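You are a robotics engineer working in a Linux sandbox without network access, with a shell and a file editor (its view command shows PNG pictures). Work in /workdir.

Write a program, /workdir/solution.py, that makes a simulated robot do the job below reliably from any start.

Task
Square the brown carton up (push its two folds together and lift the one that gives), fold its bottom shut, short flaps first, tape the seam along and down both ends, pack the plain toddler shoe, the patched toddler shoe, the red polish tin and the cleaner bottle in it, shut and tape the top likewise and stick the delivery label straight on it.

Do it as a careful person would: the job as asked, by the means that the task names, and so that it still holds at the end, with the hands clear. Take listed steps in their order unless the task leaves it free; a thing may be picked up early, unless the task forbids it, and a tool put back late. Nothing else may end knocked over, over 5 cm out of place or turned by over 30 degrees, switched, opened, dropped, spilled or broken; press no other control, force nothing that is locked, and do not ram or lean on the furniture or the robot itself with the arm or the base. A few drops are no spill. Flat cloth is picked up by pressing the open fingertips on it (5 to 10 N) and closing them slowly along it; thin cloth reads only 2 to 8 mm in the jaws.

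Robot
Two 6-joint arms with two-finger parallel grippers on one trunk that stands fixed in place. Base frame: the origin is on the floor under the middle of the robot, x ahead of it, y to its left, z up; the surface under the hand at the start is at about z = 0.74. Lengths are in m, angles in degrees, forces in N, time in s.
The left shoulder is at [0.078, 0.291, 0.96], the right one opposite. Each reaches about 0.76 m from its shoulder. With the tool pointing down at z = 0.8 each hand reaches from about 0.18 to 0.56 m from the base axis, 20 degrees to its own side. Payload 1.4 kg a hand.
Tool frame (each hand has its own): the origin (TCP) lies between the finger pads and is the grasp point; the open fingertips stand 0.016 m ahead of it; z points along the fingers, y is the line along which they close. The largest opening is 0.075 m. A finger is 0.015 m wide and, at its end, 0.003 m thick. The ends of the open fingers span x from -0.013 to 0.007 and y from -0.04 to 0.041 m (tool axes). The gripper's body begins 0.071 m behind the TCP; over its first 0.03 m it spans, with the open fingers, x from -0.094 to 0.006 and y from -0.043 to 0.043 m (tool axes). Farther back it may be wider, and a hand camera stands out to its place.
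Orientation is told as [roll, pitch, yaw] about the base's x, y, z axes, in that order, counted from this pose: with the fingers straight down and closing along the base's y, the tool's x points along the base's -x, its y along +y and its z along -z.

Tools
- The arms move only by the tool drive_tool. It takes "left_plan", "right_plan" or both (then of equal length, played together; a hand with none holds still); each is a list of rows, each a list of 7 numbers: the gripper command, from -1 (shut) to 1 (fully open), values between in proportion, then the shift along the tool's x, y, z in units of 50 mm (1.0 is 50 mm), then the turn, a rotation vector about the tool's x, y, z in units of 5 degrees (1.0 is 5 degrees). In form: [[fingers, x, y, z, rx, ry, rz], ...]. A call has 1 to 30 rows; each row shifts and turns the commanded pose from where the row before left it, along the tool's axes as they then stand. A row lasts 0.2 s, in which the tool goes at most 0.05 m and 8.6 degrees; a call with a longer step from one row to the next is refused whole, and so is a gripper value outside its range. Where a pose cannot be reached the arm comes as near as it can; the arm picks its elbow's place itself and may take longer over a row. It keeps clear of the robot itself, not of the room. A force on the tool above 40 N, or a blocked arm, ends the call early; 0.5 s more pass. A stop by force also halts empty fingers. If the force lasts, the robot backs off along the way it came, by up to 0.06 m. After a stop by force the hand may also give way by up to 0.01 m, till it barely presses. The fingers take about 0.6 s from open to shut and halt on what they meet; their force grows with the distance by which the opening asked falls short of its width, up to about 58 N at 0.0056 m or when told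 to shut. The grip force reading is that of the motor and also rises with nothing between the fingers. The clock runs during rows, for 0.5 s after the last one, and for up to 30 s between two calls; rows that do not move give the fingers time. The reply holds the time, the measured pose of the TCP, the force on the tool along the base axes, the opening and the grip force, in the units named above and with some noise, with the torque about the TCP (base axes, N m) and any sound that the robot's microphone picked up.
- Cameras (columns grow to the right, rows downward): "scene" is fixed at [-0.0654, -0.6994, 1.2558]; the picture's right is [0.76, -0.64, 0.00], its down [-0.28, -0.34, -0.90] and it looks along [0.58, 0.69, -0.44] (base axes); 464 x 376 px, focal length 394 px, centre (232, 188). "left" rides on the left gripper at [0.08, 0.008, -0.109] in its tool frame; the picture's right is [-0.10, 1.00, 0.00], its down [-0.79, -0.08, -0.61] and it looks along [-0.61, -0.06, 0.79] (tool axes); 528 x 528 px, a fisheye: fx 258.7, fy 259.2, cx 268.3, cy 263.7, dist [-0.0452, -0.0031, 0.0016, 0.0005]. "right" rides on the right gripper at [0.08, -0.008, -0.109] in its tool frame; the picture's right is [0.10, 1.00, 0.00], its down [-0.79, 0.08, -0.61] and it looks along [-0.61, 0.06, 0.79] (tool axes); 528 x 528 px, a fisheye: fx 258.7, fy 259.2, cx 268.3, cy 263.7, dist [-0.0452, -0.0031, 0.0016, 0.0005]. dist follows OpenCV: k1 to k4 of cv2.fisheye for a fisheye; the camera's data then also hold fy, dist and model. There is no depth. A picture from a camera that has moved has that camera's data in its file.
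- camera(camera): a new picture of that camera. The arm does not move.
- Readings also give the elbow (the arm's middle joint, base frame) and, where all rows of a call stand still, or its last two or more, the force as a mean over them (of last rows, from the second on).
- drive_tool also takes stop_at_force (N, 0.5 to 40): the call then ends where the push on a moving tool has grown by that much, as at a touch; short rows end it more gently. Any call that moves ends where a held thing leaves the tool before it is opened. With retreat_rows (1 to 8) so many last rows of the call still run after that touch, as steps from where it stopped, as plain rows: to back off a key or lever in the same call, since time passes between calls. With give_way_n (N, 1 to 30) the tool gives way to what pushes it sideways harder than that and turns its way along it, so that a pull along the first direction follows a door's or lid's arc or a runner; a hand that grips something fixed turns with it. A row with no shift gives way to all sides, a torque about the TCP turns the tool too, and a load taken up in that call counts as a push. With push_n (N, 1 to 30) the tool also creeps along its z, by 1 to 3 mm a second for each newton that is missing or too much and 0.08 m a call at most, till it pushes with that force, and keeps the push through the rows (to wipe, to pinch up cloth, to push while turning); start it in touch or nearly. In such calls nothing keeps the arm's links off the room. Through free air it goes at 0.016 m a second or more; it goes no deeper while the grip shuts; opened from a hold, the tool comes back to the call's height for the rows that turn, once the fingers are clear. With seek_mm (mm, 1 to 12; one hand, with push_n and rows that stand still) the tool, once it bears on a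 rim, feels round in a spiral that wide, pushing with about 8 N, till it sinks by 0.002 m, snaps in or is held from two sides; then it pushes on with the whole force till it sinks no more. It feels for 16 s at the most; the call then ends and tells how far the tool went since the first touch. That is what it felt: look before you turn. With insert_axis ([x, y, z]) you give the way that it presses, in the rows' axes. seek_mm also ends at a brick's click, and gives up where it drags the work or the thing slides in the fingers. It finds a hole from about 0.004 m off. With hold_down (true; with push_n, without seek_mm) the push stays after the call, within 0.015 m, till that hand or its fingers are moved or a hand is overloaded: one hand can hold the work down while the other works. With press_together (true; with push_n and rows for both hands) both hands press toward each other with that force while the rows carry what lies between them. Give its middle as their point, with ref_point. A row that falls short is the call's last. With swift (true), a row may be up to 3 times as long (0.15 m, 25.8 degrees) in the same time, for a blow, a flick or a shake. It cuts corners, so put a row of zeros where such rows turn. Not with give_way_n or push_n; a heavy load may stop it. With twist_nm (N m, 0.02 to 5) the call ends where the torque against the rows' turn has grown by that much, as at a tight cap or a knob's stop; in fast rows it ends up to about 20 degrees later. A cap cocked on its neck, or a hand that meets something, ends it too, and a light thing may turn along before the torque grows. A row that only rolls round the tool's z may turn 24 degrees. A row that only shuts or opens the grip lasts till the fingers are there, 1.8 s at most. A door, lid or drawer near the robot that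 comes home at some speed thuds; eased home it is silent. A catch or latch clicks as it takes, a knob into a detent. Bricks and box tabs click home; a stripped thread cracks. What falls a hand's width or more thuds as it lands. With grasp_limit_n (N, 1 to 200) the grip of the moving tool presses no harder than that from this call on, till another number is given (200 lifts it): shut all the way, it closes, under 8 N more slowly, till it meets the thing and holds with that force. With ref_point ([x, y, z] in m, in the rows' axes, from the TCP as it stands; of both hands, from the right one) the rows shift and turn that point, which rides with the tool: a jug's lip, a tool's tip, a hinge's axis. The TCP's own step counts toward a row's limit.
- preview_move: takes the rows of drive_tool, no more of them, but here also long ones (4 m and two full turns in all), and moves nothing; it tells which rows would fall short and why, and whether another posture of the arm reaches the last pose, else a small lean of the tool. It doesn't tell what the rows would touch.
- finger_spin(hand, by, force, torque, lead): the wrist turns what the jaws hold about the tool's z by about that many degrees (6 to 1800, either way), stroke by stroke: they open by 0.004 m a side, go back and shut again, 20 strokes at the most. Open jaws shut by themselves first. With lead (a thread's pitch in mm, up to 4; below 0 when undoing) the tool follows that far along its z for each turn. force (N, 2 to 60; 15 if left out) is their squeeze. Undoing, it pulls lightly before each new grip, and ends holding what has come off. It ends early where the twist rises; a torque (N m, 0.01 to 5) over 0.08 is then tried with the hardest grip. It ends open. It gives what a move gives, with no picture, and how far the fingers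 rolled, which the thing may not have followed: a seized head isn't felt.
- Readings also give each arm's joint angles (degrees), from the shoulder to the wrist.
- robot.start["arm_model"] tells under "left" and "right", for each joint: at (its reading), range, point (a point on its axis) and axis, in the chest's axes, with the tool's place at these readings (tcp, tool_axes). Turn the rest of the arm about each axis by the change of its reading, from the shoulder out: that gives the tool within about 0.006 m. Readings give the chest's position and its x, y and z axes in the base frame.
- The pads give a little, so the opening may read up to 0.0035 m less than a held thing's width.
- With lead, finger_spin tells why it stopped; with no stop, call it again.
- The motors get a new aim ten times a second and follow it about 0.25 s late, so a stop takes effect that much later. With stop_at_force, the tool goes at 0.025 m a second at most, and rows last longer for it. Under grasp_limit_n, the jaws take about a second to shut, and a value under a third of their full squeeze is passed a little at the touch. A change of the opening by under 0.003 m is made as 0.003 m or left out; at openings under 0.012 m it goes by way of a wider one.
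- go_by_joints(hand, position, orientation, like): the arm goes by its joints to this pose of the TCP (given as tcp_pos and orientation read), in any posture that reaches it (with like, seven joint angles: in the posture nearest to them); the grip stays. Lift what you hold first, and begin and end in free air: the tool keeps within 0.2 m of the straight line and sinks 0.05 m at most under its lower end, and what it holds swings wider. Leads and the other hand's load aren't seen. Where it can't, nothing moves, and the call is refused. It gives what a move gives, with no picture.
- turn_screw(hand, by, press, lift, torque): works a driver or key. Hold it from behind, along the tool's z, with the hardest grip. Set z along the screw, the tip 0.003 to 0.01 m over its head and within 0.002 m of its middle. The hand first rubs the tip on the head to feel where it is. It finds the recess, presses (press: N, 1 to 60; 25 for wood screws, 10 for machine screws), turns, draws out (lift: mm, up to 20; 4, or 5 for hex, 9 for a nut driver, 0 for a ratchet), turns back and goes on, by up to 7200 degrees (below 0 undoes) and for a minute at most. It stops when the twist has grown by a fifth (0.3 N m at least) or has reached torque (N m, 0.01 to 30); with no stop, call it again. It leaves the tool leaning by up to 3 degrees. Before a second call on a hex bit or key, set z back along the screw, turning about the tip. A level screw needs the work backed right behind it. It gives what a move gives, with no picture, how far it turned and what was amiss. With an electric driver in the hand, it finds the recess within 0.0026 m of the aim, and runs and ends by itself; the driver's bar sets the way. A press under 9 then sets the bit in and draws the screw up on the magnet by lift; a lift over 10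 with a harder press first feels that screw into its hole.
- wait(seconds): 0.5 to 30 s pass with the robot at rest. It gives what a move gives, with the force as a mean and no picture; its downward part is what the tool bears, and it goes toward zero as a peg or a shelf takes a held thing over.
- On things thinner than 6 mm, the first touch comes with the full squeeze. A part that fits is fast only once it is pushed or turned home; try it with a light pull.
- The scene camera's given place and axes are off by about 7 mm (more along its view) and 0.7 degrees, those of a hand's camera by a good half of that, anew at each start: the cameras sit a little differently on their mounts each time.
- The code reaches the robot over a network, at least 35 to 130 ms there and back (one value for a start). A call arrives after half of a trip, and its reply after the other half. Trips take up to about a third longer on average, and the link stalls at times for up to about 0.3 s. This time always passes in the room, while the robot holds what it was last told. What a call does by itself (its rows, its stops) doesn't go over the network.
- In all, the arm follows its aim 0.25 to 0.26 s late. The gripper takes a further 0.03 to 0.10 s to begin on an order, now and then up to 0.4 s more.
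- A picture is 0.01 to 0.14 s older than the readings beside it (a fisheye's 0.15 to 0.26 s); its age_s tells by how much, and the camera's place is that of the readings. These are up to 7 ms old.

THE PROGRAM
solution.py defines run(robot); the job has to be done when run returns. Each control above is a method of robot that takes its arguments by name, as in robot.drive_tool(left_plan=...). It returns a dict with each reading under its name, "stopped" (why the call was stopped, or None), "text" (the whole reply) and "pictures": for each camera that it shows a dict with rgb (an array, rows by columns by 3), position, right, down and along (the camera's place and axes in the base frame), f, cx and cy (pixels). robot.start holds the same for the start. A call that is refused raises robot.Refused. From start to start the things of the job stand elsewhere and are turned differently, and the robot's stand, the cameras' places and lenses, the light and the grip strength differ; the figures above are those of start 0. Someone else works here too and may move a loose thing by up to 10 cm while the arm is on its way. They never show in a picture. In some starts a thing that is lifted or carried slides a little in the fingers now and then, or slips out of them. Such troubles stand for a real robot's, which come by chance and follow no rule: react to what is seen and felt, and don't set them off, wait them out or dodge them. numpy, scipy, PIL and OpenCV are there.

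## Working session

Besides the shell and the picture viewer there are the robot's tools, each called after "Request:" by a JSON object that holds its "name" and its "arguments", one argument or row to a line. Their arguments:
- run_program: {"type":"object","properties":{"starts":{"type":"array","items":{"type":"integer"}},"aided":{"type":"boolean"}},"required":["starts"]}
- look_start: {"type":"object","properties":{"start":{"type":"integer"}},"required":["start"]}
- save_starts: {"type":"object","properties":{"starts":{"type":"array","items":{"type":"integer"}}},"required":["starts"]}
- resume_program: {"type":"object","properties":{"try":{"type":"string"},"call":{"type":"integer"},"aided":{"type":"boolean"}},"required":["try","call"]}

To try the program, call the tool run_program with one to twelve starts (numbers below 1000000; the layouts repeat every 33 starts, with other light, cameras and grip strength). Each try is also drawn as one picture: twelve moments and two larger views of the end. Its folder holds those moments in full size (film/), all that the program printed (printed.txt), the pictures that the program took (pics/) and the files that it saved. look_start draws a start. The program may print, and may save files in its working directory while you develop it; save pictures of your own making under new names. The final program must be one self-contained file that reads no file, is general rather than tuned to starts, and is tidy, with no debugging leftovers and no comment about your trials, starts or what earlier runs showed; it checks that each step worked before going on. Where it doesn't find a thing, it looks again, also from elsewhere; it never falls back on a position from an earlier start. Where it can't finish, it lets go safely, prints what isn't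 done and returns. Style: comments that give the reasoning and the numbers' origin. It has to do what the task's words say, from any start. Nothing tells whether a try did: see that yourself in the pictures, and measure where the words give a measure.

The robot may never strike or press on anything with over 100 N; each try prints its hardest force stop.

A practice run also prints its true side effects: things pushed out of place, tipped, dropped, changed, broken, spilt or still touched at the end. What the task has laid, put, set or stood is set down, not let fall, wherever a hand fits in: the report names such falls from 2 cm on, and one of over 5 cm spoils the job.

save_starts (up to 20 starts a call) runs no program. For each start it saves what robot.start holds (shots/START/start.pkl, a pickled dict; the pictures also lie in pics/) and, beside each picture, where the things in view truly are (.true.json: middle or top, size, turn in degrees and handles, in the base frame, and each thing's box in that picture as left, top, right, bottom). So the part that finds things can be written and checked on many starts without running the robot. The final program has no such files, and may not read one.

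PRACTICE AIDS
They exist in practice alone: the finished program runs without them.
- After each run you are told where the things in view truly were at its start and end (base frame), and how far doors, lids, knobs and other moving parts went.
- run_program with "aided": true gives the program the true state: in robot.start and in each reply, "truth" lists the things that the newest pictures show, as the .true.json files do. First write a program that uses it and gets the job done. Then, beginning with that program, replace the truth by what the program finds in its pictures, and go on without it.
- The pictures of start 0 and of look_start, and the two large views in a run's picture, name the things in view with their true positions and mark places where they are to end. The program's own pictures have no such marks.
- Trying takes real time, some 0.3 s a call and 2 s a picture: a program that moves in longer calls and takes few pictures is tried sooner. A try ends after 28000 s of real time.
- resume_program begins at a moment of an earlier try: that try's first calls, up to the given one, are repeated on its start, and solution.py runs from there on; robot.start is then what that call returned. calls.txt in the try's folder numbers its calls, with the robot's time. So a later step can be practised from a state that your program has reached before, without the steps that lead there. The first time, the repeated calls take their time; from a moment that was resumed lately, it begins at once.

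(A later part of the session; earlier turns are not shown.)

```bash
cd /workdir; cat fin/f_see.py; cat fin/g_scene.py
```

```text
def sort_colours(picture, table, arms):
    """Gives the picture its map of colours, told from the table's own tint; the robot's arms count as none.

    From the table's tint, greys lie at (0.33, 0), card at (0.52, -0.28), red at (1.2, -0.05) and the
    bottle's cap at (-0.3, -0.55); the limits lie between these.
    """
    u, v = np.moveaxis(tints(picture) - table, -1, 0)
    light = cv2.GaussianBlur(picture.rgb[..., 1].astype(np.float32), (0, 0), 0.7)
    hidden = np.zeros(u.shape, np.uint8)
    away = np.linalg.norm(arms[:, :3] - picture.pose.p, axis=1)
    ahead = (picture.pose.local(arms[:, :3])[:, 2] > 0.2 * away) & (away > 2 * arms[:, 3])
    for at, size in zip(picture.pixels(arms[ahead, :3]), (arms[ahead, 3] + 0.005) / away[ahead] * picture.f[0]):
        cv2.circle(hidden, tuple(at.astype(int).tolist()), int(1.1 * size), 1, -1)
    lit = picture.rgb.max(axis=-1) > 20
    teal = lit & (u < 0.17) & (abs(v + 0.02) < 0.13)
    red = lit & (u > 0.65) & (v > 0.06 - 0.3 * u)
    brown = lit & (u > 0.36) & (v < -0.17) & ~red
    green = lit & (u < 0.12) & (v < -0.22)
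    bare = np.median(light[teal]) if teal.any() else 100
    grey = (abs(u - 0.33) < 0.14) & (abs(v) < 0.17)
    white = grey & (light > 1.35 * bare) & (hidden == 0)
    dark = (light < 1.1 * bare) & (light > 8) & (hidden == 0)
    # Scuffed paint lies on the line from the table's tint toward (0.33, -0.1).
    paint = ndimage.binary_opening(lit & (u < 0.25) & (abs(v + 0.3 * np.maximum(u, 0)) < 0.06) & (hidden == 0), np.ones((3, 3)))
    picture.colours = {"teal": teal, "paint": paint, "red": red, "brown": brown, "green": green, "white": white, "paper": white,
                       "grey": lit & grey, "steel": lit & grey, "dark": dark, "rest": lit & ~red, "shown": (hidden == 0) & (light > 8)}


def blank_out(picture, block, half):
    """Takes the colours off the pixels that look at a box."""
    rays = picture.rays(np.stack(np.indices(picture.rgb.shape[:2])[::-1], axis=-1)) @ block.r + 1e-9
    near, far = np.sort([(side * half - block.local(picture.pose.p)) / rays for side in (1, -1)], axis=0)
    past = np.maximum(near.max(axis=-1), 0) > far.min(axis=-1)
    picture.colours = {name: colour & past for name, colour in picture.colours.items()}


# The room is brown, white and grey, too: these colours tell of a thing only where the table is behind.
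ONLY_OVER_TABLE = {"brown", "paper", "steel"}


class View:
    """One place of a picture as a pinhole camera would see it, so that straight edges are straight."""

    HALF = 110  # pixels

    def __init__(self, picture, centre, radius, table):
        ray = centre - picture.pose.p
        self.picture, self.pose = picture, Pose(picture.pose.p, tool_axes(ray, picture.pose.r[:, 0]))
        self.f = self.HALF / math.tan(math.asin(min(radius / np.linalg.norm(ray), 0.88)))
        across = (np.arange(2 * self.HALF + 1) - self.HALF) / self.f
        x, y = np.meshgrid(across, across)
        rays = np.stack([x, y, np.ones_like(x)], axis=-1) @ self.pose.r.T
        self.at = picture.pixels(self.pose.p + rays).astype(np.float32)
        self.over_table = table(self.pose.p + rays * (TABLE_Z - self.pose.p[2]) / np.minimum(rays[..., 2:], -1e-3))
        self.maps = {}

    def worth(self, weights):
        """What each pixel tells for a part whose colours count by these weights."""
        if weights not in self.maps:
            self.maps[weights] = sum(weight * (self.over_table if name in ONLY_OVER_TABLE else 1) * cv2.remap(
                self.picture.colours[name].astype(np.float32), self.at[..., 0], self.at[..., 1], cv2.INTER_LINEAR)
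                for name, weight in weights).astype(np.float32)
        return self.maps[weights]

    def outline(self, solids):
        mask = np.zeros(self.at.shape[:2], np.uint8)
        for corners in solids:
            q = self.pose.local(corners)
            at = np.clip(q[:, :2] / np.maximum(q[:, 2:], 0.01) * self.f + self.HALF, -3000, 3000)
            cv2.fillConvexPoly(mask, cv2.convexHull(np.round(16 * at).astype(np.int32)), 1, shift=4)
        return mask

    def score(self, parts, hiding=False):
        """With `hiding`, the first part is the whole outline, and of the others the nearer ones hide the farther."""
        total, covered = 0.0, np.uint8(0)
        if hiding:
            parts = sorted(parts[1:], key=lambda part: np.linalg.norm(part[0][0].mean(axis=0) - self.pose.p))
        for solids, weights in parts:
            mask = self.outline(solids) & ~covered
            covered = covered | mask if hiding else covered
            total += cv2.mean(self.worth(weights), mask)[0] * cv2.countNonZero(mask)
        return total


def climb(score, start, steps, halvings):
    """Compass search: it copes with a score that counts whole pixels."""
    x, best, steps = np.array(start, float), score(start), np.array(steps, float)
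    for _ in range(halvings):
        for _ in range(12):
            before = x
            for move in np.diag(steps)[steps > 0]:
                for sign in (1, -1):
                    value = score(x + sign * move)
                    if value > best:
                        x, best = x + sign * move, value
                        break
            if before is x:
                break
            value = score(2 * x - before)
            if value > best:
                x, best = 2 * x - before, value
        steps /= 2
    return x, best


def cuboid(xs, ys, zs):
    return np.array(list(itertools.product(xs, ys, zs)), float)


def drum(x, y, radius, zs):
    return np.array([(x + radius * cs(a)[0], y + radius * cs(a)[1], z) for a in range(0, 360, 20) for z in zs])


def mirrored(points):
    return np.array([(x, side * y, z) for x, y, z in points for side in (1, -1)])


def level(x, y, turn):
    return Pose((x, y, TABLE_Z), rot_z(turn))


def counts(**weights):
    return tuple(weights.items())


# A thing, in its own frame (on the table, under its middle); all sizes were measured in the pictures.
# looks: parts, each a list of convex solids and the weights that the colours count by inside their outline.
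# spot: the colour, place and size of the patch by which it is first spotted; turns: those to try; sure: the least
# agreement. bulk: boxes round it, each its middle and half its size. lie: its frame's pose when it has fallen over.
# hiding: whether its parts hide one another (see View.score).
Thing = collections.namedtuple("Thing", "looks spot turns sure bulk lie hiding", defaults=(Pose((0, 0, 0)), False))
SOLE = mirrored([(-0.072, 0.008, 0), (-0.058, 0.021, 0), (0.025, 0.0275, 0), (0.055, 0.024, 0), (0.072, 0.009, 0)])
UPPER = mirrored([(0.06, 0.014, 0.018), (0.045, 0.016, 0.021), (0.025, 0.018, 0.026), (-0.005, 0.006, 0.04), (-0.055, 0.017, 0.039),
                  (-0.068, 0.006, 0.042)])
SHOE = Thing([([np.vstack([SOLE + 0.003 * UP, UPPER])], counts(red=1, teal=-1)),
              # The opening, which is not red, tells the heel from the toe.
              ([mirrored([(-0.06, 0.005, 0.039), (-0.048, 0.012, 0.037), (-0.025, 0.012, 0.035)])], counts(red=-2))],
             ("red", (0, 0, 0.025), 0.06), range(0, 360, 45), 0.36, [((0, 0, 0.021), (0.072, 0.028, 0.021))])
TIN = Thing([([drum(0, 0, 0.029, (0, 0.024))], counts(red=2, teal=-1)), ([drum(0, 0, 0.04, (0, 0.024))], counts(red=-1))],
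            ("red", (0, 0, 0.02), 0.05), (0,), 0.5, [((0, 0, 0.012), (0.029, 0.029, 0.012))])
BOTTLE = Thing([([drum(0, 0, 0.019, (0, 0.058))], counts(white=0.3, green=0.3, teal=-0.6)),
                ([drum(0, 0, 0.012, (0.072, 0.089))], counts(green=2, teal=-1))],
               ("green", (0, 0, 0.082), 0.025), (0,), 0.3, [((0, 0, 0.0445), (0.019, 0.019, 0.0445))])
# The label lies on its feeder with its free end (-x) toward the robot.
FEEDER_TOP = 0.075
LABEL = Thing([([cuboid((-0.057, 0.057), (-0.038, 0.038), (FEEDER_TOP,))], counts(paper=1.6, dark=-0.7)),
               ([cuboid((-0.07, 0.072), (-0.053, 0.053), (FEEDER_TOP,))], counts(paper=-0.6))],
              ("white", (0.027, 0, FEEDER_TOP), 0.09), (-40, 0, 40), 0.4, [((0.027, 0, 0.037), (0.06, 0.06, 0.037))])
# The tape gun lies on its steel plate; its frame is under the handle, with x toward the nose.
ROLL = vec(0.125, 0.026, 0.029)
HANDLE, HUB = cuboid((-0.0595, 0.07), (-0.011, 0.011), (0.012, 0.046)), drum(*ROLL[:2], 0.038, (0.056,))
ROLLS = [drum(*ROLL[:2], 0.055, (0.006, 0.054)), drum(0.235, -0.035, 0.0125, (0.004, 0.054))]
PLATE = np.array([(0.05, -0.019, 0), (0.05, 0.036, 0), (0.155, 0.036, 0), (0.232, -0.03, 0), (0.23, -0.042, 0)])
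GUN = Thing([([HANDLE, HUB], counts(red=1, teal=-1)), (ROLLS, counts(teal=-1))], ("red", (0.125, 0.026, 0.05), 0.06), range(-60, 121, 30), 0.55,
            [((0.005, 0, 0.029), (0.065, 0.012, 0.018)), (ROLL, (0.05, 0.055, 0.029)), ((0.21, -0.025, 0.029), (0.038, 0.023, 0.029))])
# The flat carton, with x along its walls to the robot's right. Its bottom flaps face the robot.
FLAT = Thing([([cuboid((-0.206, 0.206), (-0.1405, 0.1405), (0, 0.008))], counts(brown=1, teal=-1))],
             ("brown", (0, 0, 0.005), 0.25), (-120, -90, -60), 0.6, [((0, 0, 0.007), (0.207, 0.141, 0.007))])
THINGS = {"gun": GUN, "carton": FLAT, "label": LABEL, "plain shoe": SHOE, "patched shoe": SHOE, "tin": TIN, "bottle": BOTTLE}
GOODS = ("plain shoe", "patched shoe", "tin", "bottle")


def fallen(thing, roll, pitch, height):
    """The thing rolled and pitched about the point 29 mm over its origin, which comes to lie at a height."""
    lie = Pose(height * UP, rot(vec(0, 1, 0), -pitch) @ rot(vec(1, 0, 0), roll)) @ Pose(-0.029 * UP)
    return thing._replace(turns=range(0, 360, 30), lie=lie)


def only(colour):
    return counts(**{"teal": -1, "red": -1, "brown": -1, "grey": -1, colour: 1})


def fallen_gun(roll, pitch, height):
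    steel = counts(steel=1, teal=1 if abs(roll) == 90 else -1, red=-1, brown=-1)  # upright, the plate mirrors the table
    looks = [([HANDLE, PLATE, *ROLLS], only("brown")), ([HANDLE], only("red")), ([HUB], only("red")), ([HUB - 0.052 * UP], only("red")),
             (ROLLS[:1], only("brown")), (ROLLS[1:], counts(dark=1, teal=-2)), ([PLATE], steel)]
    return fallen(GUN._replace(looks=looks, spot=("red", (0, 0, 0.029), 0.04), sure=0.5, hiding=True), roll, pitch, height)


def fallen_shoe(roll, pitch, height):
    welt = SOLE + 0.009 * UP  # up to here it is white
    looks = [SHOE.looks[0], ([SOLE], only("brown")), ([np.vstack([SOLE, welt])], only("grey")), ([np.vstack([welt, UPPER])], only("red"))]
    spot = ("brown", (0, 0, 0), 0.06) if roll == 180 else SHOE.spot
    return fallen(SHOE._replace(looks=looks, spot=spot, sure=0.45, hiding=True), roll, pitch, height)


# How things may lie after a fall. The gun and the shoes: as they should, the other way up, or on either side.
LYING_BOTTLE = fallen(BOTTLE, 0, 90, 0.019)  # its cap points along -x
FALLEN = {"gun": [fallen_gun(*lie) for lie in ((0, 0, 0.029), (180, 4, 0.021), (90, 7, 0.018), (-90, 21, 0.032))],
          **dict.fromkeys(GOODS[:2], [SHOE] + [fallen_shoe(*lie) for lie in ((180, -10, 0.008), (110, 0, 0.02), (-110, 0, 0.02))]),
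          "bottle": [BOTTLE, LYING_BOTTLE]}


def placed_looks(looks, pose):
    return [([pose.at(solid) for solid in solids], weights) for solids, weights in looks]


def bulk_blocks(thing, pose):
    return [(pose @ Pose(middle), np.array(half)) for middle, half in thing.bulk]


def bulk_balls(thing, pose):
    return np.vstack([block_balls(*block) for block in bulk_blocks(thing, pose)])


# The squared carton: creases 240 by 170 mm apart, walls 111 mm high, long flaps 85 and short ones 79 mm, board 4 mm.
# Its frame lies amid the walls, with x along the long walls (to the robot's left) and y toward the robot.
LONG, SHORT, WALL, FLAP = 0.12, 0.085, 0.0555, 0.085
OUTSIDE = vec(0.124, 0.089)
OPEN, HALF_SHUT, SPRUNG, SHUT = "open", "short flaps in", "long flaps sprung back", "shut"


class Carton:
    """The squared carton: where it is, whether it lies on a long wall, and how its two ends are."""

    def __init__(self, place, lying, lower, upper, shear=None):
        if shear is None:  # the shut bottom holds the walls 2 degrees off square
            shear = -2.0 if lower == SHUT else 2.0 if upper == SHUT else 0.0
        self.place, self.lying, self.lower, self.upper, self.shear = np.array(place, float), lying, lower, upper, shear
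        self.below, self.above = (WALL + {SHUT: 0.0025, SPRUNG: 0.052}.get(end, FLAP + 0.001) for end in (lower, upper))

    def frame(self):
        """On the table under the walls' middle."""
        return level(*self.place)

    def walls(self):
        """The walls' frame. When it lies, its upper end faces the robot."""
        if self.lying:
            return self.frame() @ Pose((0, 0, 0.004 + SHORT * cs(self.shear)[0]), rot(vec(1, 0, 0), -90))
        return self.frame() @ Pose((0, 0, self.below))

    def height(self):
        return self.below + self.above

    def block(self):
        half = vec(OUTSIDE[0] + abs(SHORT * cs(self.shear)[1]), OUTSIDE[1], self.height() / 2)
        return self.walls() @ Pose((0, 0, (self.above - self.below) / 2)), half

    def looks(self):
        def plate(xs, ys, zs):
            corners = cuboid(xs, ys, zs)
            return corners + np.outer(corners[:, 1], (-cs(self.shear)[1], cs(self.shear)[0] - 1, 0))
        x, y = OUTSIDE
        ends = [-self.below + 0.006 * (self.lower == OPEN), self.above - 0.006 if self.upper == OPEN else WALL]
        rim = WALL if self.upper == SPRUNG else self.above
        solids = [plate((0.001 - LONG, LONG - 0.001), (side * y, side * SHORT), (-self.below, rim)) for side in (1, -1)]
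        solids += [plate((side * x, side * LONG), (0.002 - SHORT, SHORT - 0.002), ends) for side in (1, -1)]
        solids += [plate((-LONG, LONG), (-y, y), (z,)) for z, end in ((-self.below, self.lower), (self.above, self.upper)) if end == SHUT]
        if self.upper in (HALF_SHUT, SPRUNG):
            solids += [plate((side * x, side * 0.043), (-SHORT, SHORT), (WALL,)) for side in (1, -1)]
        if self.upper == SPRUNG:
            solids += [np.vstack([plate((-LONG, LONG), (side * out,), (z,)) for out, z in ((y, WALL), (0.02, self.above))]) for side in (1, -1)]
        # Card that shows round the outline counts against it.
        round_it = plate((-x - 0.03, x + 0.03), (-y - 0.03, y + 0.03), (-self.below - 0.03, self.above + 0.03))
        return placed_looks([(solids, counts(brown=2, teal=-1, white=-1)), ([round_it], counts(brown=-1))], self.walls())

    def topped(self, upper):
        """The same carton, upright, with its upper flaps otherwise."""
        return Carton(self.place, False, self.lower, upper)

    def at(self, x):
        """The same carton at other numbers: its place, and its shear if there is a fourth."""
        return Carton(x[:3], self.lying, self.lower, self.upper, *x[3:])


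def fit(pictures, model, guess, steps, table, leeway=0.03, most=3, halvings=6, hiding=False):
    """Moves a model till it covers its colours best, in the pictures that show the place best.
< truncated lines 270-328 >
... = out * cs(down)[0] - UP * cs(down)[1]
    c, s = cs(down - 14 + 37.6)  # the camera looks 37.6 degrees off the fingers' line
    r = rot(ray, roll) @ tool_axes(out * c - UP * s, -out * s - UP * c)
    return Pose(target - distance * ray - r @ vec(0.08, 0.008 * SIDE[hand], -0.109), r)


def wall_at(y):
    return Pose((0.5, y + 0.5, 1)), vec(2, 0.5, 1)


class Scene:
    """What the hands' cameras have found out about the table and the things on it."""

    def __init__(self, rig):
        self.rig, self.places, self.tint = rig, {}, {}
        self.shapes, self.dropped = dict(THINGS), set()  # how each thing lies, and which have fallen unseen
        self.carton = None  # once it is squared
        self.outcomes = []  # how else it may be if the present step fails
        self.free = np.ones(table_grid(CELL).shape[:2], bool)  # table without clutter
        self.edge, self.back = 0.0, MAP_X[1]  # the table's near edge, and the foot of the instruction card
        self.ends = MAP_Y  # the table's right and left end
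        self.held = {h: None for h in HANDS}  # a thing's name and the grip on it
        self.home = self.rest = None  # where the gun was found, and where it lies meanwhile
        self.room = None  # that the work on the carton takes, as balls
        self.jammed = False  # whether a long flap has barred the short ones
        self.untaped = False  # whether the long flaps are down, but not yet taped
        self.hold = None  # where the carton was when the left hand took hold of them

    def spot(self, x, y, turn, from_edge, from_end=0.0):
        """A work place. With no turn given it points at the left shoulder."""
        x, y = max(x, self.edge + from_edge), max(y, self.ends[0] + from_end)
        return level(x, y, heading(arm_base("left") - vec(x, y, 0)) if turn is None else turn)

    def on_table(self, points):
        cells = np.round((points[..., :2] - (MAP_X[0], MAP_Y[0])) / CELL).astype(int)
        inside = np.clip(cells, 0, np.array(self.free.shape) - 1)
        return self.free[inside[..., 0], inside[..., 1]] & np.all(cells == inside, axis=-1)

    def survey(self):
        rig, shots, arms = self.rig, [], []
        rig.blocks["unseen things"] = (Pose((0.5, 0, TABLE_Z)), vec(1, 1, 0.095))
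        rig.blocks["wall"] = wall_at(0.41)  # it can be no nearer than the robot's stand lets it
        rig.blocks["unseen back"] = (Pose((0.9, 0, TABLE_Z)), vec(0.22, 1, 0.4))

        def shoot(hand):
            picture = rig.picture(hand)
            shots.append((hand, rig.joints(hand), picture))
            arms.append(np.vstack([rig.balls(h) for h in HANDS]))

        for h in HANDS:
            shoot(h)
        rig.park(*HANDS)
        for h in HANDS:
            for x, y, *how in SURVEY[h]:
                with contextlib.suppress(Trouble):  # one view less does no harm
                    rig.travel(h, view_pose(h, vec(x, y, TABLE_Z), *how))
                    shoot(h)
            rig.park(h)
        self.tint = {h: table_tint([picture for hand, _, picture in shots if hand == h]) for h in HANDS}
        rig.arms = calibrate(shots, {h: rig.arms[h].mount for h in HANDS}, self.tint)
        pictures = [picture for _, _, picture in shots]
        for (h, _, picture), balls in zip(shots, arms):
            sort_colours(picture, self.tint[h], balls)
        self.map_table(pictures)
        del rig.blocks["unseen things"], rig.blocks["unseen back"]

    def map_table(self, pictures):
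        """The table is where any picture shows its paint; what else stands on it is clutter to keep clear of."""
        grid, blocks = table_grid(CELL), self.rig.blocks
        x, y = grid[..., 0], grid[..., 1]
        bare = np.any([picture.sample(picture.colours["paint"].astype(np.uint8), grid)
                       * (np.linalg.norm(grid - picture.pose.p, axis=-1) < 0.75) for picture in pictures], axis=0)
        bare = ndimage.binary_opening(ndimage.binary_closing(bare, np.ones((4, 4))), np.ones((3, 3)))
        columns = np.flatnonzero(bare.sum(axis=0) > 15)
        self.edge, self.ends = np.median(x[bare[:, columns].argmax(axis=0), 0]), y[0, columns[[0, -1]]]
        self.free = (x >= self.edge) & (x <= x[bare.sum(axis=1) > 30].max()) & (y >= self.ends[0]) & (y <= self.ends[1])
        clutter = self.free & ~bare
        blocks["wall"] = wall_at(max(self.ends[1] + 0.045, 0.41))  # it stands 6 cm from the table's left end

        def find(*names):
            for name in names:
                for block, half in bulk_blocks(THINGS[name], self.locate(name, "left" if names[0] == "label" else "right", pictures)):
                    # A thing also hides the table beside it, the more the higher it is.
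                    clutter[np.all(abs(block.local(grid)[..., :2]) < half[:2] + 0.012 + 2 * half[2], axis=-1)] = False

        # The instruction card is the one wide thing behind the carton. It leans back by 30 degrees.
        find("gun", "carton")
        wide = ndimage.binary_opening(clutter & (abs(y + 0.17) < 0.3) & (x > self.edge + 0.3), np.ones((4, 30)))
        if wide.any():
            self.back = x[wide].min()
            low, high = np.percentile(y[wide & (x < self.back + 0.08)], (0, 100))
            foot = Pose((self.back, (low + high) / 2, TABLE_Z), rot(vec(0, 1, 0), 29))
            blocks["instructions"] = (foot @ Pose((0.1, 0, 0.1)), vec(0.1, (high - low) / 2, 0.23))
            self.free &= (x < self.back) | (y < low) | (y > high)
            log("   card", self.back.round(3), round(low, 2), round(high, 2))
        find("label", *GOODS)
        # The patch is a tan cap on the toe.
        shoes, toe = [self.places[name] for name in GOODS[:2]], cuboid((0.054, 0.06, 0.066), (-0.006, 0, 0.006), (0.018,))
        shoes.sort(key=lambda at: sum(p.sample(np.float32(p.colours["brown"]), level(*at).at(toe)[None]).sum() for p in pictures))
        for name, place in zip(GOODS, shoes):
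            self.put(name, place)
        pieces, count = ndimage.label(ndimage.binary_opening(clutter & self.free, np.ones((7, 7))))
        for n in range(1, count + 1):
            middle, size, turn = cv2.minAreaRect(grid[pieces == n][:, :2].astype(np.float32))
            blocks[f"clutter {n}"] = (level(*middle, turn), vec(size[0] / 2 + 0.005, size[1] / 2 + 0.005, 0.11))
            log("   clutter", np.round(middle, 2), np.round(size, 2))
        self.free &= ~ndimage.binary_dilation(pieces > 0, iterations=2)
        log("   edge", self.edge.round(3), "ends", self.ends)

    def look(self, hand):
        picture = self.rig.picture(hand)
        sort_colours(picture, self.tint[hand], np.vstack([self.rig.balls(h) for h in HANDS]))
        return picture

    def views(self, hand, target, distance, down):
        """Pictures of a place, one after the other, each from a new side."""
        rig, used = self.rig, []
        options = itertools.product((1, 1.2, 1.45, 1.7, 2.1), (0, -12, 12, -24, -34), (0, 25, -25, 50, -50))
        for farther, steeper, swing in sorted(options, key=lambda o: 60 * o[0] + abs(o[1]) + 0.4 * abs(o[2])):
            pose = view_pose(hand, target, distance * farther, down + steeper, swing)
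            if margin(hand, pose) < 5 or any(np.linalg.norm(pose.p - p) < 0.1 for p in used):
                continue
            balls = rig.balls(hand, pose)
            if min(rig.room(balls), gap_between(balls, rig.balls(OTHER[hand]))) > 0.03:
                used.append(pose.p)
                try:
                    rig.travel(hand, pose)
                except Trouble:
                    continue
                yield self.look(hand)

    def put(self, name, place, shape=None):
        self.places[name], self.shapes[name] = vec(place[0], place[1], wrap(place[2])), shape or THINGS[name]
        for i, block in enumerate(bulk_blocks(THINGS[name], self.at(name))):
            self.rig.blocks[f"{name} {i}"] = block

    def at(self, name):
        return level(*self.places[name]) @ self.shapes[name].lie

    def upright(self, name):
        return self.shapes[name].lie.r[2, 2] > 0.9

    def remove(self, name):
        """The thing has left the table, or is about to."""
        self.rig.blocks = {key: block for key, block in self.rig.blocks.items() if not key.startswith(name)}

    def search(self, name, pictures):
        """Looks for a thing in the pictures: first where it was, then all over. Notes its place if it is found."""
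        others = [block for key, block in self.rig.blocks.items() if key.startswith(tuple(THINGS)) and not key.startswith(name)]

        def vacant(at):
            return all(np.any(abs(block.local(at)[:2]) > half[:2]) for block, half in others)

        def possible(at):  # the goods and the label lie on the carton's left; far right there is red clutter
            return self.on_table(at) and vacant(at) and (name in ("gun", "carton") or at[1] > (-0.5 if name in self.dropped else -0.3))

        def fitted(shape, guess, **how):
            steps = vec(shape.spot[2] / 5, shape.spot[2] / 5, 10 * (len(shape.turns) > 1))
            place, agrees = fit(pictures, lambda x: placed_looks(shape.looks, level(*x) @ shape.lie), guess, steps, self.on_table,
                                hiding=shape.hiding, **how)
            middle, halfway = (level(*place) @ shape.lie).at(np.outer((1, 0.5), THINGS[name].spot[1]))
            return agrees * (possible(middle) and possible(halfway) if shape.hiding else vacant(middle)), place, shape

        def anywhere(shape):
            colour, patch, size = shape.spot[0], shape.lie.at(shape.spot[1]), shape.spot[2]
            seen = [at[:2] for at in spots(pictures, colour, patch[2], size) if possible(at)]
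            guesses = [(*(at - (rot_z(turn) @ patch)[:2]), turn) for at in seen[:8] for turn in shape.turns]
            if shape.hiding:  # the patch may face away from the camera
                guesses += [self.places[name] + (0, 0, turn) for turn in (-20, 0, 20)]
            rough = sorted((fitted(shape, guess, leeway=0.05, halvings=3) for guess in guesses), key=lambda t: t[0])
            return max((fitted(shape, t[1]) for t in rough[-4 if shape.hiding else -1:]), key=lambda t: t[0], default=(0, None, shape))

        shape = THINGS[name] if self.upright(name) else self.shapes[name]
        if name in self.dropped:
            if name != "carton":  # its card has the colour of the tape and of the shoes' soles
                for picture, (block, half) in itertools.product(pictures, (b for key, b in self.rig.blocks.items() if key.startswith("carton"))):
                    blank_out(picture, block, half + 0.01)
            agrees, place, shape = max(map(anywhere, FALLEN.get(name, [shape])), key=lambda t: t[0])
        else:
            agrees, place, _ = fitted(shape, self.places[name]) if name in self.places else (0, None, shape)
            if agrees < shape.sure or np.linalg.norm((place - self.places[name])[:2]) > 0.015:
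                agrees, place, _ = max(anywhere(shape), (agrees, place, shape), key=lambda t: t[0])
        if len(pictures) < 6: keep(name, pictures, self.places.get(name), place)  # dev
        log("   search", name, compare(name, place), "q%.2f" % agrees, "" if shape.lie.r[2, 2] > 0.9 else shape.lie.r[2].round(1))
        if agrees >= shape.sure:
            self.put(name, place, shape)
            self.dropped.discard(name)
        return agrees >= shape.sure

    def locate(self, name, hand, pictures=()):
        """Finds a thing in the pictures, or else in new ones: of where it was, then of the whole table."""
        def more():
            if name in self.places:
                distance = 0.15 + 1.2 * THINGS[name].spot[2] + 0.12 * (name in self.dropped)
                yield from itertools.islice(self.views(hand, self.at(name).at(THINGS[name].spot[1]) * (1, 1, 0) + TABLE_Z * UP, distance, 68), 2)
                self.dropped.add(name)  # it may have been knocked over
            if self.untaped:  # the left hand has to let the flaps go first
                return
            for h in (hand, OTHER[hand]):
                self.rig.park(OTHER[h])
                for x, y in ((0.4, 0.0), (0.6, 0.05), (0.55, 0.3 * SIDE[h]), (0.35, 0.3 * SIDE[h]), (0.45, 0.55 * SIDE[h])):
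                    yield from itertools.islice(self.views(h, vec(x, y - 0.1 * (h == "right"), TABLE_Z), 0.32, 60), 1)

        if not (pictures and self.search(name, pictures)):
            pictures = []
            for picture in more():
                pictures.append(picture)
                if len(pictures) > (name in self.dropped) and self.search(name, pictures):  # it takes two to tell how it lies
                    break
            else:
                raise Trouble(f"the {name} is not to be seen")
            if len(pictures) > 2:
                self.rig.park(OTHER[hand])
        return self.at(name)

    def known(self, name, hand):
        """Where a thing lies; one that has fallen is looked for first."""
        return self.locate(name, hand) if name in self.dropped else self.at(name)

    def set_carton(self, carton):
        self.remove("carton")
        self.carton, self.rig.blocks["carton"] = carton, carton.block()

    def carton_pictures(self, *hands):
        """Two pictures of the carton, low enough to show where it meets the table."""
        pictures = []
        for h in hands:
            pictures += itertools.islice(self.views(h, self.carton.block()[0].p - 0.03 * UP, 0.36, 45), 2 // len(hands))
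        return pictures

    def fit_carton(self, pictures, carton, shear_step=0.0):
        x = (*carton.place, carton.shear)
        for steps in ((0.02, 0.02, 6, 0), (0.006, 0.006, 2, shear_step)):
            x, agrees = fit(pictures, lambda x: carton.at(x).looks(), x, steps, self.on_table, leeway=0.04, most=4, halvings=4)
        return carton.at(x), agrees

    def locate_carton(self, *hands, shear_step=0.0):
        """Fits the carton where it should be; failing that, from guesses all round and with new pictures."""
        pictures = self.carton_pictures(*hands)
        carton, agrees = max((self.fit_carton(pictures, c, shear_step) for c in (self.carton, *self.outcomes)), key=lambda f: f[1])
        for _ in range(2):
            if agrees < 0.8:
                guesses = itertools.product((-0.07, 0, 0.07), (-0.07, 0, 0.07), (-25, 0, 25))
                carton, agrees = max((self.fit_carton(pictures, carton.at(carton.place + by), shear_step) for by in guesses), key=lambda f: f[1])
                self.set_carton(carton)
                pictures = self.carton_pictures(*hands)
                carton, agrees = self.fit_carton(pictures, carton, shear_step)
        self.set_carton(carton)
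        keep("carton", pictures, carton, vec(*carton.place, carton.shear))  # dev
        log("   carton", compare("box", carton), "shear %.0f q%.2f" % (carton.shear, agrees))
        if agrees < 0.8:
            raise Trouble("the carton does not look as it should")
        self.outcomes = []
        return carton
```

```bash
cd /workdir; sed -n 262,310p fin/f_see.py; sed -n 1,20p fin/g_scene.py; cat fin/k_job.py
```

```text
    def at(self, x):
        """The same carton at other numbers: its place, and its shear if there is a fourth."""
        return Carton(x[:3], self.lying, self.lower, self.upper, *x[3:])


def fit(pictures, model, guess, steps, table, leeway=0.03, most=3, halvings=6, hiding=False):
    """Moves a model till it covers its colours best, in the pictures that show the place best.

    Returns its numbers and how well they agree: 1 where all of its outline has the right colour.
    """
    corners = np.vstack(model(guess)[0][0])
    centre = (corners.min(axis=0) + corners.max(axis=0)) / 2
    radius = max(np.linalg.norm(solid - centre, axis=1).max() for solids, _ in model(guess) for solid in solids) + leeway

    def shows(picture):
        at = picture.pixels(np.vstack([corners, centre]))
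        inside = np.linalg.norm(at - picture.c, axis=1) < 250
        column, row = np.clip(at.astype(int), 0, np.array(picture.rgb.shape[:2]) - 1).T
        ray = centre - picture.pose.p
        return np.mean(inside & picture.colours["shown"][row, column]) ** 2 * -ray[2] / (ray @ ray)

    views = [View(picture, centre, radius, table) for picture in sorted(pictures, key=shows)[-most:] if shows(picture) > 0.1]
    if not views:
        return np.array(guess, float), 0.0
    areas = []  # what can't be told does not count against the model, up to half of it
    for view in views:
        solids, weights = model(guess)[0]
        mask, told = view.outline(solids), view.worth(counts(shown=1)) * (view.over_table if ONLY_OVER_TABLE & dict(weights).keys() else 1)
        areas.append(max(cv2.countNonZero(mask), 1) * max(0.5, cv2.mean(told, mask)[0]))

    def score(x):
        parts = model(x)
        return np.mean([view.score(parts, hiding) / area for view, area in zip(views, areas)])

    return climb(score, guess, steps, halvings)


def spots(pictures, colour, height, size):
    """Places where most pictures show a patch of a colour at this height, the likeliest first."""
    grid = table_grid(0.005) + height * UP
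    votes, seen = 0.0, 0.5
    for picture in pictures:
        near = np.linalg.norm(grid - picture.pose.p, axis=-1) < 0.65
        shown = near * picture.sample(picture.colours["shown"].astype(np.float32), grid)
        votes, seen = votes + shown * picture.sample(picture.colours[colour].astype(np.float32), grid), seen + shown
    share = ndimage.gaussian_filter(votes / seen, size / 0.015) - ndimage.gaussian_filter(votes / seen, size / 0.006)
    peaks = (share == ndimage.maximum_filter(share, int(size / 0.005) | 1)) & (share > 0.05)
    return grid[peaks][np.argsort(-share[peaks])]


# Views for the first look round: the place looked at (x, y), from how far, how steeply down, swung by how much off
# the line from the shoulder, and rolled by how much. They cover the table, and differ enough in every joint to
# tell the arms' errors apart.
SURVEY = {"left": [(0.35, 0.25, 0.34, 85, 25, -40), (0.5, 0.15, 0.28, 85, 50, -40), (0.6, 0.05, 0.34, 40, 50, 0),
                   (0.45, -0.1, 0.4, 40, 50, -40), (0.4, 0.1, 0.4, 40, -25, -40), (0.35, 0.1, 0.28, 85, -50, 0),
                   (0.55, -0.1, 0.34, 60, -50, 40), (0.55, 0.2, 0.34, 60, -50, 40), (0.56, 0.3, 0.3, 60, 25, 0)],
          "right": [(0.6, -0.05, 0.34, 40, 50, 0), (0.4, -0.55, 0.34, 40, 50, 0), (0.6, -0.55, 0.4, 40, 25, -40),
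                    (0.5, -0.5, 0.28, 85, 50, -40), (0.35, -0.5, 0.4, 60, 25, 40), (0.45, -0.15, 0.28, 72, -25, 0),
                    (0.6, -0.35, 0.4, 40, -50, 40), (0.45, -0.4, 0.4, 40, -25, -40)]}
CELL = 0.005  # of the table's map


def view_pose(hand, target, distance, down, swing, roll=0.0):
    """The hand's pose whose camera has the target 14 degrees above its picture's middle, clear of the fingers."""
    out = rot_z(swing) @ unit((target - arm_base(hand)) * vec(1, 1, 0))
    ray = out * cs(down)[0] - UP * cs(down)[1]
    c, s = cs(down - 14 + 37.6)  # the camera looks 37.6 degrees off the fingers' line
    r = rot(ray, roll) @ tool_axes(out * c - UP * s, -out * s - UP * c)


def put_gun_back(scene):
    def away():  # at its handle or at its roll; 5 cm and 30 degrees are allowed
        ends = cuboid((0, 0.125), (0,), (0,))
        return np.linalg.norm(scene.at("gun").at(ends) - scene.home.at(ends), axis=1).max() > 0.029

    if scene.home is None:
        return
    right_gun(scene)
    if away():
        scene.rig.park("left")
        carry(scene, "right", "gun", list(places_near(scene.home, 0.01, 0.01, (0, -5, 5))))
        scene.locate("gun", "right")
        if away():
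            raise Trouble("the gun does not lie where it was found")


# Each step: what it does, the function and its further arguments, and how many steps to go back if it fails.
STEPS = (("look round", (Scene.survey,), 0),
         ("put the tape gun aside", (put_gun_aside,), 0),
         ("put the goods aside", (put_goods_aside,), 0),
         ("slide the flat carton into reach", (slide_flat,), 0),
         ("square the carton up", (square_up,), 1),
         ("stand it bottom up", (stand_up, FIRST_STAND), 0),
         ("fold the short bottom flaps", (fold_short, FIRST_STAND), 0),
         ("bring it between the hands", (shift, SEALING), 0),
         ("have the tape gun ready", (put_gun_aside,), 0),
         ("fold the long bottom flaps", (fold_long,), 0),
         ("tape the bottom", (tape,), 2),
         ("put the tape gun aside again", (put_gun_aside,), 0),
         ("tip the carton over", (tip_over,), 0),
         ("stand it upright", (stand_up, PACKING), 0),
         *((f"pack the {name}", (pack, name), 0) for name in GOODS),
         ("bring the carton between the hands", (shift, SEALING), 0),
         ("fold the short top flaps", (fold_short, SEALING), 0),
         ("set it straight again", (shift, SEALING), 0),
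         ("have the tape gun ready again", (put_gun_aside,), 0),
         ("fold the long top flaps", (fold_long,), 0),
         ("tape the top", (tape,), 2),
         ("put the tape gun down", (put_gun_down,), 0),
         ("stick the label on", (stick_label,), 0),
         ("see that the label lies straight", (check_label,), 0),
         ("put the tape gun back", (put_gun_back,), 0),
         ("take the hands away", (lambda scene: scene.rig.park(*HANDS),), 0))


def let_go(scene):
    """After a setback: draws the hands back, puts down what they still hold, and parks them.

    A hand that holds flaps down stays, unless the gun has fallen: getting that back takes room.
    """
    rig = scene.rig

    def loosen(h):
        if scene.held[h]:
            name, grip = scene.held[h]
            rig.fingers(rows=5, force=grip.force, **{h: 0})
            if grip.widths[0] < rig.opening(h) < grip.widths[1]:
                return
            under = rig.pose(h) @ grip.pose.inverse()
            scene.put(name, (*under.p[:2], heading(under.r[:, 0])))  # it has fallen about there
            scene.dropped.add(name)
        release(scene, h, max(rig.opening(h) + 0.012, 0.02))

    def draw_back(h):
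        if np.linalg.norm(rig.pose(h).p - PARKED[h].p) > 0.03:
            rig.move(speed=0.05, **{h: clear_of(rig.pose(h), 0.03)})

    def unload(h):
        if scene.held[h]:
            name, grip = scene.held[h]
            places = (at @ scene.shapes[name].lie for at in places_near(level(*scene.places[name]), 0.12, 0.02, (0, -20, 20)))
            set_down(scene, h, best(places, lambda at: fits(scene, name, at, 0.01) and grip_ease(scene, h, name, at, grip), f"put the {name} down"))

    def attempt(action, argument):
        with contextlib.suppress(Exception):  # each of these is worth doing even if the one before has failed
            action(argument)

    def free_hands():
        return ("right",) if holds_flaps(scene) else HANDS

    for hand in free_hands():
        attempt(loosen, hand)
    if scene.untaped and ("gun" in scene.dropped or not holds_flaps(scene)):
        attempt(free_flaps, scene)
    for action, hand in itertools.product((draw_back, unload, rig.park), free_hands()):
        attempt(action, hand)
    if scene.carton:
        attempt(scene.locate_carton, "right")


def run(robot):
    robot = spied(robot)  # dev
    scene, done, setbacks = Scene(Rig(robot)), 0, collections.Counter()
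    done = resumed(scene)  # dev
    while done < len(STEPS):
        what, (step, *arguments), back = STEPS[done]
        if checkpoint(scene, done): return  # dev
        try:
            step(scene, *arguments)
            done += 1
        except Exception as trouble:  # whatever it is, a refused call too: the hands have to let go safely
            print(f"Trying to {what}: {trouble}")
            if halted(scene, trouble): return  # dev
            setbacks[done] += 1
            if setbacks[done] > 5:
                scene.hold = None
                # The last two steps tidy up, and are still tried.
                following = max(done + 1, len(STEPS) - 2)
                print("Not done:", "; ".join(what for what, _, _ in STEPS[done:following]))
                done = following
            else:
                done -= back
            let_go(scene)
```

```bash
cd /workdir; cat fin/h_goods.py
```

```text
def tipped(place, r, corner=FINGERTIP):
    """The hand's pose with axes r that has a corner of its fingertips at a place."""
    return Pose(place - r @ corner, r)


def leaning(direction, lean):
    """Tool axes: fingers down, their ramp facing a direction, then pointing that way by `lean` degrees."""
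    return rot_z(direction) @ rot(vec(0, 1, 0), -lean) @ FINGERS_DOWN


def clear_of(pose, by=0.06):
    """Where the hand comes from, and goes back to."""
    return pose.shifted(by * unit(UP - pose.r[:, 2]))


def easiest(options, merit):
    """The first option of full merit (1), else the best one, after its merit; (0, None) if none has any."""
    found = (0.0, None)
    for option in options:
        found = max(found, (merit(option), option), key=lambda f: f[0])
        if found[0] >= 1:
            break
    return found


def best(options, merit, what):
    most, found = easiest(options, merit)
    if most <= 0:
        raise Trouble(f"no way is found to {what}")
    log("   best", what, found if not isinstance(found, Pose) and len(str(found)) < 60 else "", round(most, 2))
    return found


# How a thing is held: the hand's pose in the thing's frame, the opening to come with, the least and the most
# that the jaws read on it, and their force.
Grip = collections.namedtuple("Grip", "pose opening widths force")
PAD, PAD_TIP = vec(-0.009, 0, 0), vec(-0.003, 0, 0.011)  # the pads' middle, and their end


def shoe_grip(side, ramp, lean):
    """A shoe's sides taper, and it slips from a grip across them. So one finger goes inside and pinches the collar;
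    with the hand tilted by 13 degrees, as the collar is, the shoe stays level."""
    tip = vec(-0.043 if ramp == 0 else -0.037, 0.02 * side, 0.02)
    return Grip(tipped(tip, rot(vec(1, 0, 0), 13 * side) @ leaning(ramp, lean)), 0.029, (0.0012, 0.012), 35)


def round_grip(name, direction, lean):
    """Far off, the hand leans so much that its camera nears the table: then it takes the tin with its tips, the bottle by its cap."""
    if name == "tin":
        height, width, point = (0.02, 0.058, PAD) if lean <= 52 else (0.016, 0.058, PAD_TIP)
    else:
        height, width, point = (0.05 if lean else 0.064, 0.038, PAD) if lean <= 60 else (0.08, 0.024, PAD_TIP)
    return Grip(tipped(height * UP, leaning(direction, lean), point), 0.075, (width - 0.006, width + 0.003), 20)


def lying_grip(direction, lean):
    """The fallen bottle, round its middle. Jaws that come 35 degrees askew hold it so, and read about 60 mm."""
    pose = tipped(0.02 * UP, leaning(direction, lean), (PAD + PAD_TIP) / 2)
    return Grip(LYING_BOTTLE.lie.inverse() @ pose, 0.075, (0.03, 0.066), 20)


# The gun is carried with the camera behind it. For taping the camera has to be on the nose's side, and the grip
# near the gun's weight, 4.5 N.
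GUN_CARRY = Grip(Pose((0, 0, 0.031), leaning(0, 0)), 0.06, (0.015, 0.026), 200)
GUN_WORK = GUN_CARRY._replace(pose=Pose((0.035, 0, 0.029), leaning(180, 0)))
ROLLER, ROLLER_RADIUS = vec(0.229, -0.033, 0.029), 0.008  # as felt against the carton, with the give of the grip


def gun_grip(along, ramp, lean):
    return GUN_CARRY._replace(pose=tipped(vec(along, 0, 0.028), leaning(ramp, lean), PAD))


def all_grips(name):
    """The ways to hold a thing, the steadier ones first."""
    if name == "gun":
        ways = [(0, 20), (0, 35), (0, 48), (180, 0), (180, 15), (180, 28), (0, 0), (0, -15), (180, -20), (180, -35)]
        return [GUN_CARRY, GUN_WORK] + [gun_grip(along, *way) for along in (0, 0.03, -0.035) for way in ways]
    if "shoe" in name:
        return [shoe_grip(side, ramp, lean) for lean in (0, 10, 20, 30) for ramp in (0, 180) for side in (1, -1)]
    leans = (0, 20, 35, 45, 52, 55) if name == "tin" else (0, 20, 35, 45, 52, 60, 68, 75, -45)
    return [round_grip(name, direction, lean) for lean in leans for direction in range(0, 360, 15 if lean < 50 else 5)]


def grip_ease(scene, hand, name, at, grip):
    pose = at @ grip.pose
    return scene.rig.ease(hand, [pose, clear_of(pose)], grip.opening, name)


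def take(scene, hand, name, choose):
    """Grips a thing and lifts it; `choose` gives the grip for the place where it is found. Returns that grip."""
    rig = scene.rig
    at = scene.locate(name, hand)
    for _ in range(5):
        grip = choose(at)
        rig.fingers(**{hand: grip.opening})
        rig.travel(hand, clear_of(at @ grip.pose))
        rig.settle(hand)
        # Someone may have moved it meanwhile: go on only if it is still before the fingers.
        at = scene.locate(name, hand, [scene.look(hand)])
        pose = at @ grip.pose
        if np.linalg.norm(clear_of(pose).p - rig.goal[hand].p) < 0.012 and np.linalg.norm(turn_between(pose.r, rig.goal[hand].r)) < 10:
            break
    else:
        raise Trouble(f"the {name} does not stay in one place")
    rig.move(speed=0.05, rest=1, **{hand: [clear_of(pose), pose]})
    with contextlib.suppress(Trouble):  # the pinch may lever a shoe against the table for a moment; the grip's width decides
        rig.fingers(rows=7, force=grip.force, **{hand: 0})
    check_grip(rig, hand, name, grip)
    scene.remove(name)
    note_held(scene, hand, name, grip)
    rig.move(speed=0.06, **{hand: pose.shifted(0.045 * UP)})
    check_grip(rig, hand, name, grip)
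    return grip


def note_held(scene, hand, name, grip):
    inverse = grip.pose.inverse()
    load = Load(placed(inverse, bulk_balls(THINGS[name], Pose((0, 0, 0)))))
    if name == "gun":
        load = load._replace(weight=4.5, middle=inverse.at((0.11, 0.015, 0.029)), point=inverse.at(ROLLER))
    scene.rig.load[hand], scene.held[hand] = load, (name, grip)


def check_grip(rig, hand, name, grip):
    if not grip.widths[0] < rig.opening(hand) < grip.widths[1]:
        raise Trouble(f"the {name} is not in the {hand} hand as it should be")


def release(scene, hand, opening):
    scene.rig.load[hand], scene.held[hand] = NO_LOAD, None
    scene.rig.fingers(rows=4, **{hand: opening})


def set_down(scene, hand, to):
    rig, (name, grip) = scene.rig, scene.held[hand]
    pose = to @ grip.pose
    rig.travel(hand, pose.shifted(0.04 * UP), speed=0.15)
    rig.settle(hand)
    check_grip(rig, hand, name, grip)
    rig.move(speed=0.06, **{hand: pose.shifted(0.012 * UP)})
    rig.load[hand] = rig.load[hand]._replace(weight=0.0)  # the table takes it over
    rig.move(speed=0.03, rest=2, **{hand: pose.shifted(0.004 * ("shoe" in name) * UP)})  # a shoe sags in the pinch
    scene.put(name, (*to.p[:2], heading(to.r[:, 0])))
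    release(scene, hand, grip.opening - 0.007 * ("shoe" in name))
    rig.move(speed=0.08, **{hand: clear_of(pose)})


def fits(scene, name, at, room):
    """Whether a thing can stand there: on the table, and with that much room to the other things."""
    balls = bulk_balls(THINGS[name], at)
    feet = balls[-len(balls) // 2:] if name == "gun" else balls  # the gun's handle may overhang
    return (np.all((feet[:, :2] > (scene.edge + 0.025, scene.ends[0] + 0.025)) & (feet[:, :2] < (scene.back, scene.ends[1] - 0.04)))
            and scene.rig.room(balls, "table", name) > room)


def carry_plan(scene, hand, name, at, places, grips=None):
    """The ease with which a hand can take a thing from where it lies to one of these places, the grip and the place."""
    is_round, arrivals = name in ("tin", "bottle") and not grips, {}

    def arrival(grip):
        options = places
        if is_round:  # it may arrive turned any way
            options = (level(*to.p[:2], heading(to.p - arm_base(hand)) + turn - heading(-grip.pose.r[:, 0]))
                       for to in places for turn in (0, 25, -25, 50, -50, 80, -80))
        return easiest(options, lambda to: grip_ease(scene, hand, name, to, grip))

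    def merit(grip):
        ease, kind = grip_ease(scene, hand, name, at, grip), tuple(np.round(grip.pose.r[2], 3)) if is_round else id(grip)
        if ease > 0 and kind not in arrivals:
            arrivals[kind] = arrival(grip)[0]
        return min(ease, arrivals.get(kind, 0))

    ease, grip = easiest(grips or all_grips(name), merit)
    return ease, grip, grip and arrival(grip)[1]


def take_for(scene, hand, name, places, grips=None):
    """Takes a thing with a grip that suits one of these places, and returns that place."""
    plans = []

    def choose(at):
        plans.append(best([carry_plan(scene, hand, name, at, places, grips)], lambda plan: plan[0], f"carry the {name}"))
        return plans[-1][1]

    take(scene, hand, name, choose)
    return plans[-1][2]


def carry(scene, hand, name, places, grips=None):
    set_down(scene, hand, take_for(scene, hand, name, places, grips))


def places_near(at, reach, step, turns):
    """Places round one, the nearest first; 10 degrees of turn count as 1 cm."""
    steps = np.arange(-reach, reach + 1e-6, step)
    ways = sorted(itertools.product(steps, steps, turns), key=lambda w: math.hypot(w[0], w[1]) + abs(w[2]) / 1000)
    return (level(at.p[0] + x, at.p[1] + y, heading(at.r[:, 0]) + turn) for x, y, turn in ways)


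def turn_bottle(scene):
    """The fallen bottle can be stood up only from its cap's side: it is laid within easy reach, as nearly that way
    round as can be. Returns whether a hand could do that."""
    grips = [lying_grip(end + askew, lean) for askew in (0, 20, -20, 35, -35) for lean in (0, 20, 35, 48, 58, -20, -35, -50) for end in (0, 180)]

    def places(hand, turn):
        near = (level(*at.p[:2], heading(at.p - arm_base(hand)) + turn) @ LYING_BOTTLE.lie for at in places_near(scene.spot(*RIGHTING), 0.21, 0.03, (0,)))
        return list(itertools.islice((at for at in near if fits(scene, "bottle", at, 0.04)), 8))

    options = ((hand, places(hand, turn)) for turn in (0, 30, -30, 60, -60, 100, -100, 140, -140, 180) for hand in HANDS)
    ease, option = easiest(options, lambda o: carry_plan(scene, o[0], "bottle", scene.at("bottle"), o[1], grips)[0] / 0.3)
    if ease > 0:
        hand, to = option
        scene.rig.park(OTHER[hand])
        carry(scene, hand, "bottle", to, grips)
        scene.dropped.add("bottle")  # it may roll
        scene.known("bottle", hand)
    return ease > 0


def roll_shoe(scene, name):
    """Takes a fallen shoe across its heel, and lets it go rolled by 60 degrees toward its sole: it sinks on to its next side."""
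    rig, lie = scene.rig, scene.shapes[name].lie
    hold = lie.at((-0.03, 0, 0.02)) * (1, 1, 0) + 0.032 * UP
    grips = [Grip(lie.inverse() @ tipped(hold, leaning(end, lean), PAD_TIP), 0.066, (0.03, 0.056), 30) for lean in (0, 20, -20, 35, 48) for end in (0, 180)]
    rolls = [Pose((0, 0, 0), rot(vec(1, 0, 0), angle)) @ lie for angle in (60, -60)]
    rolls = [roll.shifted((0.008 - roll.at(np.vstack([SOLE, UPPER]))[:, 2].min()) * UP) for roll in rolls if roll.r[2, 2] > lie.r[2, 2]]
    near = (at for at in places_near(scene.spot(*RIGHTING), 0.2, 0.05, range(-150, 181, 30)) if fits(scene, name, at, 0.045))
    places = [at @ roll for at in itertools.islice(near, 150) for roll in rolls]
    hand = best(HANDS, lambda h: carry_plan(scene, h, name, scene.at(name), places, grips)[0] / 0.5, f"turn the {name} over")
    rig.park(OTHER[hand])
    to = take_for(scene, hand, name, places, grips)
    pose = (to @ scene.held[hand][1].pose).shifted(-0.008 * UP)  # on the table: else it would roll back off the lower fingertip
    rig.travel(hand, pose.shifted(0.04 * UP), speed=0.15)
    rig.settle(hand)
    rig.move(speed=0.03, rest=2, **{hand: pose})
    scene.put(name, (*to.p[:2], heading(to.r[:, 0])))
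    scene.dropped.add(name)
    release(scene, hand, rig.opening(hand) + 0.012)
    rig.move(speed=0.04, **{hand: [pose @ Pose((0, 0, -0.045)), clear_of(pose, 0.09)]})
    scene.known(name, hand)


def bring(scene, name, places):
    """Stands a thing at one of these places, with the hand that can."""
    for _ in range(4):
        if "shoe" in name and not scene.upright(name):
            roll_shoe(scene, name)
    for turns_left in (3, 2, 1, 0):
        ease, hand = easiest(HANDS, lambda h: carry_plan(scene, h, name, scene.at(name), places)[0] / 0.5)
        if name != "bottle" or scene.upright(name) or ease > 0.8 or not turns_left or not turn_bottle(scene):
            break
    if hand is None:
        raise Trouble(f"no way is found to reach the {name}")
    scene.rig.park(OTHER[hand])
    carry(scene, hand, name, places)


def lowering(name):
    """How the right hand packs a thing: its grips, its way down in the carton's frame, and the opening that frees it.

    The floor is 228 by 158 mm. The shoes lie along the long walls, the tin at their heels, and the bottle stands
    in the lane between them. The hand is tilted toward the robot so that the wrist's motor clears the far flap.
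    """
    def way(r, *steps):
        return [tipped(vec(s, f, z), rot(vec(1, 0, 0), -tilt) @ r) for s, f, z, tilt in steps]

    directions = sorted(range(-180, 180, 15), key=lambda d: abs(d - 20))
    if name == "plain shoe":
        return [shoe_grip(-1, 0, 0)], way(leaning(0, 0), (-0.025, -0.03, 0.255, 24), (-0.005, -0.045, 0.13, 27),
                                          (-0.005, -0.058, 0.05, 27), (-0.005, -0.0645, 0.039, 27)), 0.016
    if name == "patched shoe":
        return [shoe_grip(-1, 0, 0)], way(leaning(0, 0), (-0.025, -0.005, 0.255, 10), (-0.005, 0.008, 0.13, 7),
                                          (-0.005, 0.02, 0.045, 3), (-0.005, 0.026, 0.03, 2)), 0.02
    if name == "tin":
        return [round_grip(name, d, 35) for d in directions], way(leaning(180, 35), (-0.068, 0, 0.24, 10), (-0.068, -0.002, 0.08, 10),
                                                                  (-0.072, -0.004, 0.03, 10), (-0.078, -0.004, 0.017, 10)), 0.068
    return [round_grip(name, d, 0) for d in directions], way(leaning(180, 0), (0.004, -0.01, 0.275, 14), (0.004, 0, 0.13, 4),
                                                             (0.004, 0, 0.07, 0), (0.004, 0, 0.057, 0)), 0.052


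def seen_in_carton(scene, name, at, pictures):
    """Whether the pictures show a thing about there, on the carton's floor. Its shade takes off some colour."""
    def model(x):
        return placed_looks(THINGS[name].looks, level(*x).shifted(0.008 * UP))

    x, agrees = fit(pictures, model, (*at.p[:2], heading(at.r[:, 0])), (0.008, 0.008, 8), scene.on_table, halvings=2)
    keep("packed " + name, pictures, at, x)  # dev
    log("   seen", name, "q%.2f" % agrees)
    return agrees > THINGS[name].sure / 2


def pack(scene, name):
    """The left hand can't reach into the carton, nor the right one to the goods: the table between them is the relay."""
    rig, (grips, way, opening) = scene.rig, lowering(name)
    lies = scene.at(name)

    def ease(at):
        return max(grip_ease(scene, "right", name, at, grip) for grip in grips[:7])

    if np.all(abs(scene.carton.frame().local(lies.p)[:2]) < (LONG, SHORT)):  # it has slipped from the fingers over the carton
        if seen_in_carton(scene, name, lies, list(itertools.islice(scene.views("right", lies.p, 0.33, 85), 2))):
            return scene.remove(name)
        scene.dropped.add(name)
    if ease(scene.known(name, "right")) < 0.6 or not scene.upright(name):
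        turns = (0, -15, 15, -30, 30, 45) if "shoe" in name else (0,)
        relays = (at for at in places_near(scene.spot(*RELAY), 0.06, 0.02, turns) if fits(scene, name, at, 0.02) and ease(at) > 0.8)
        bring(scene, name, list(itertools.islice(relays, 60)))
    rig.park("left")
    box = scene.locate_carton("right").frame()
    grip = take(scene, "right", name, lambda at: best(grips, lambda g: grip_ease(scene, "right", name, at, g), f"grip the {name}"))
    way = [box @ pose for pose in way]
    rig.travel("right", way[0], speed=0.15)
    rig.settle("right")
    check_grip(rig, "right", name, grip)
    rig.move(speed=0.06, right=way[1:-1])
    with contextlib.suppress(Trouble):  # it may come to rest a little early
        rig.move(speed=0.03, rest=1, right=way[-1])
    release(scene, "right", opening)
    lies = way[-1] @ grip.pose.inverse()
    scene.places[name] = vec(*lies.p[:2], heading(lies.r[:, 0]))
    rig.move(speed=0.08, right=[way[-1].shifted(-0.025 * way[-1].r[:, 2]), way[1], way[0]])
    log("   packed", peek(name, box))
    if not seen_in_carton(scene, name, lies, [scene.look("right")]):
        raise Trouble(f"the {name} is not to be seen in the carton")
```

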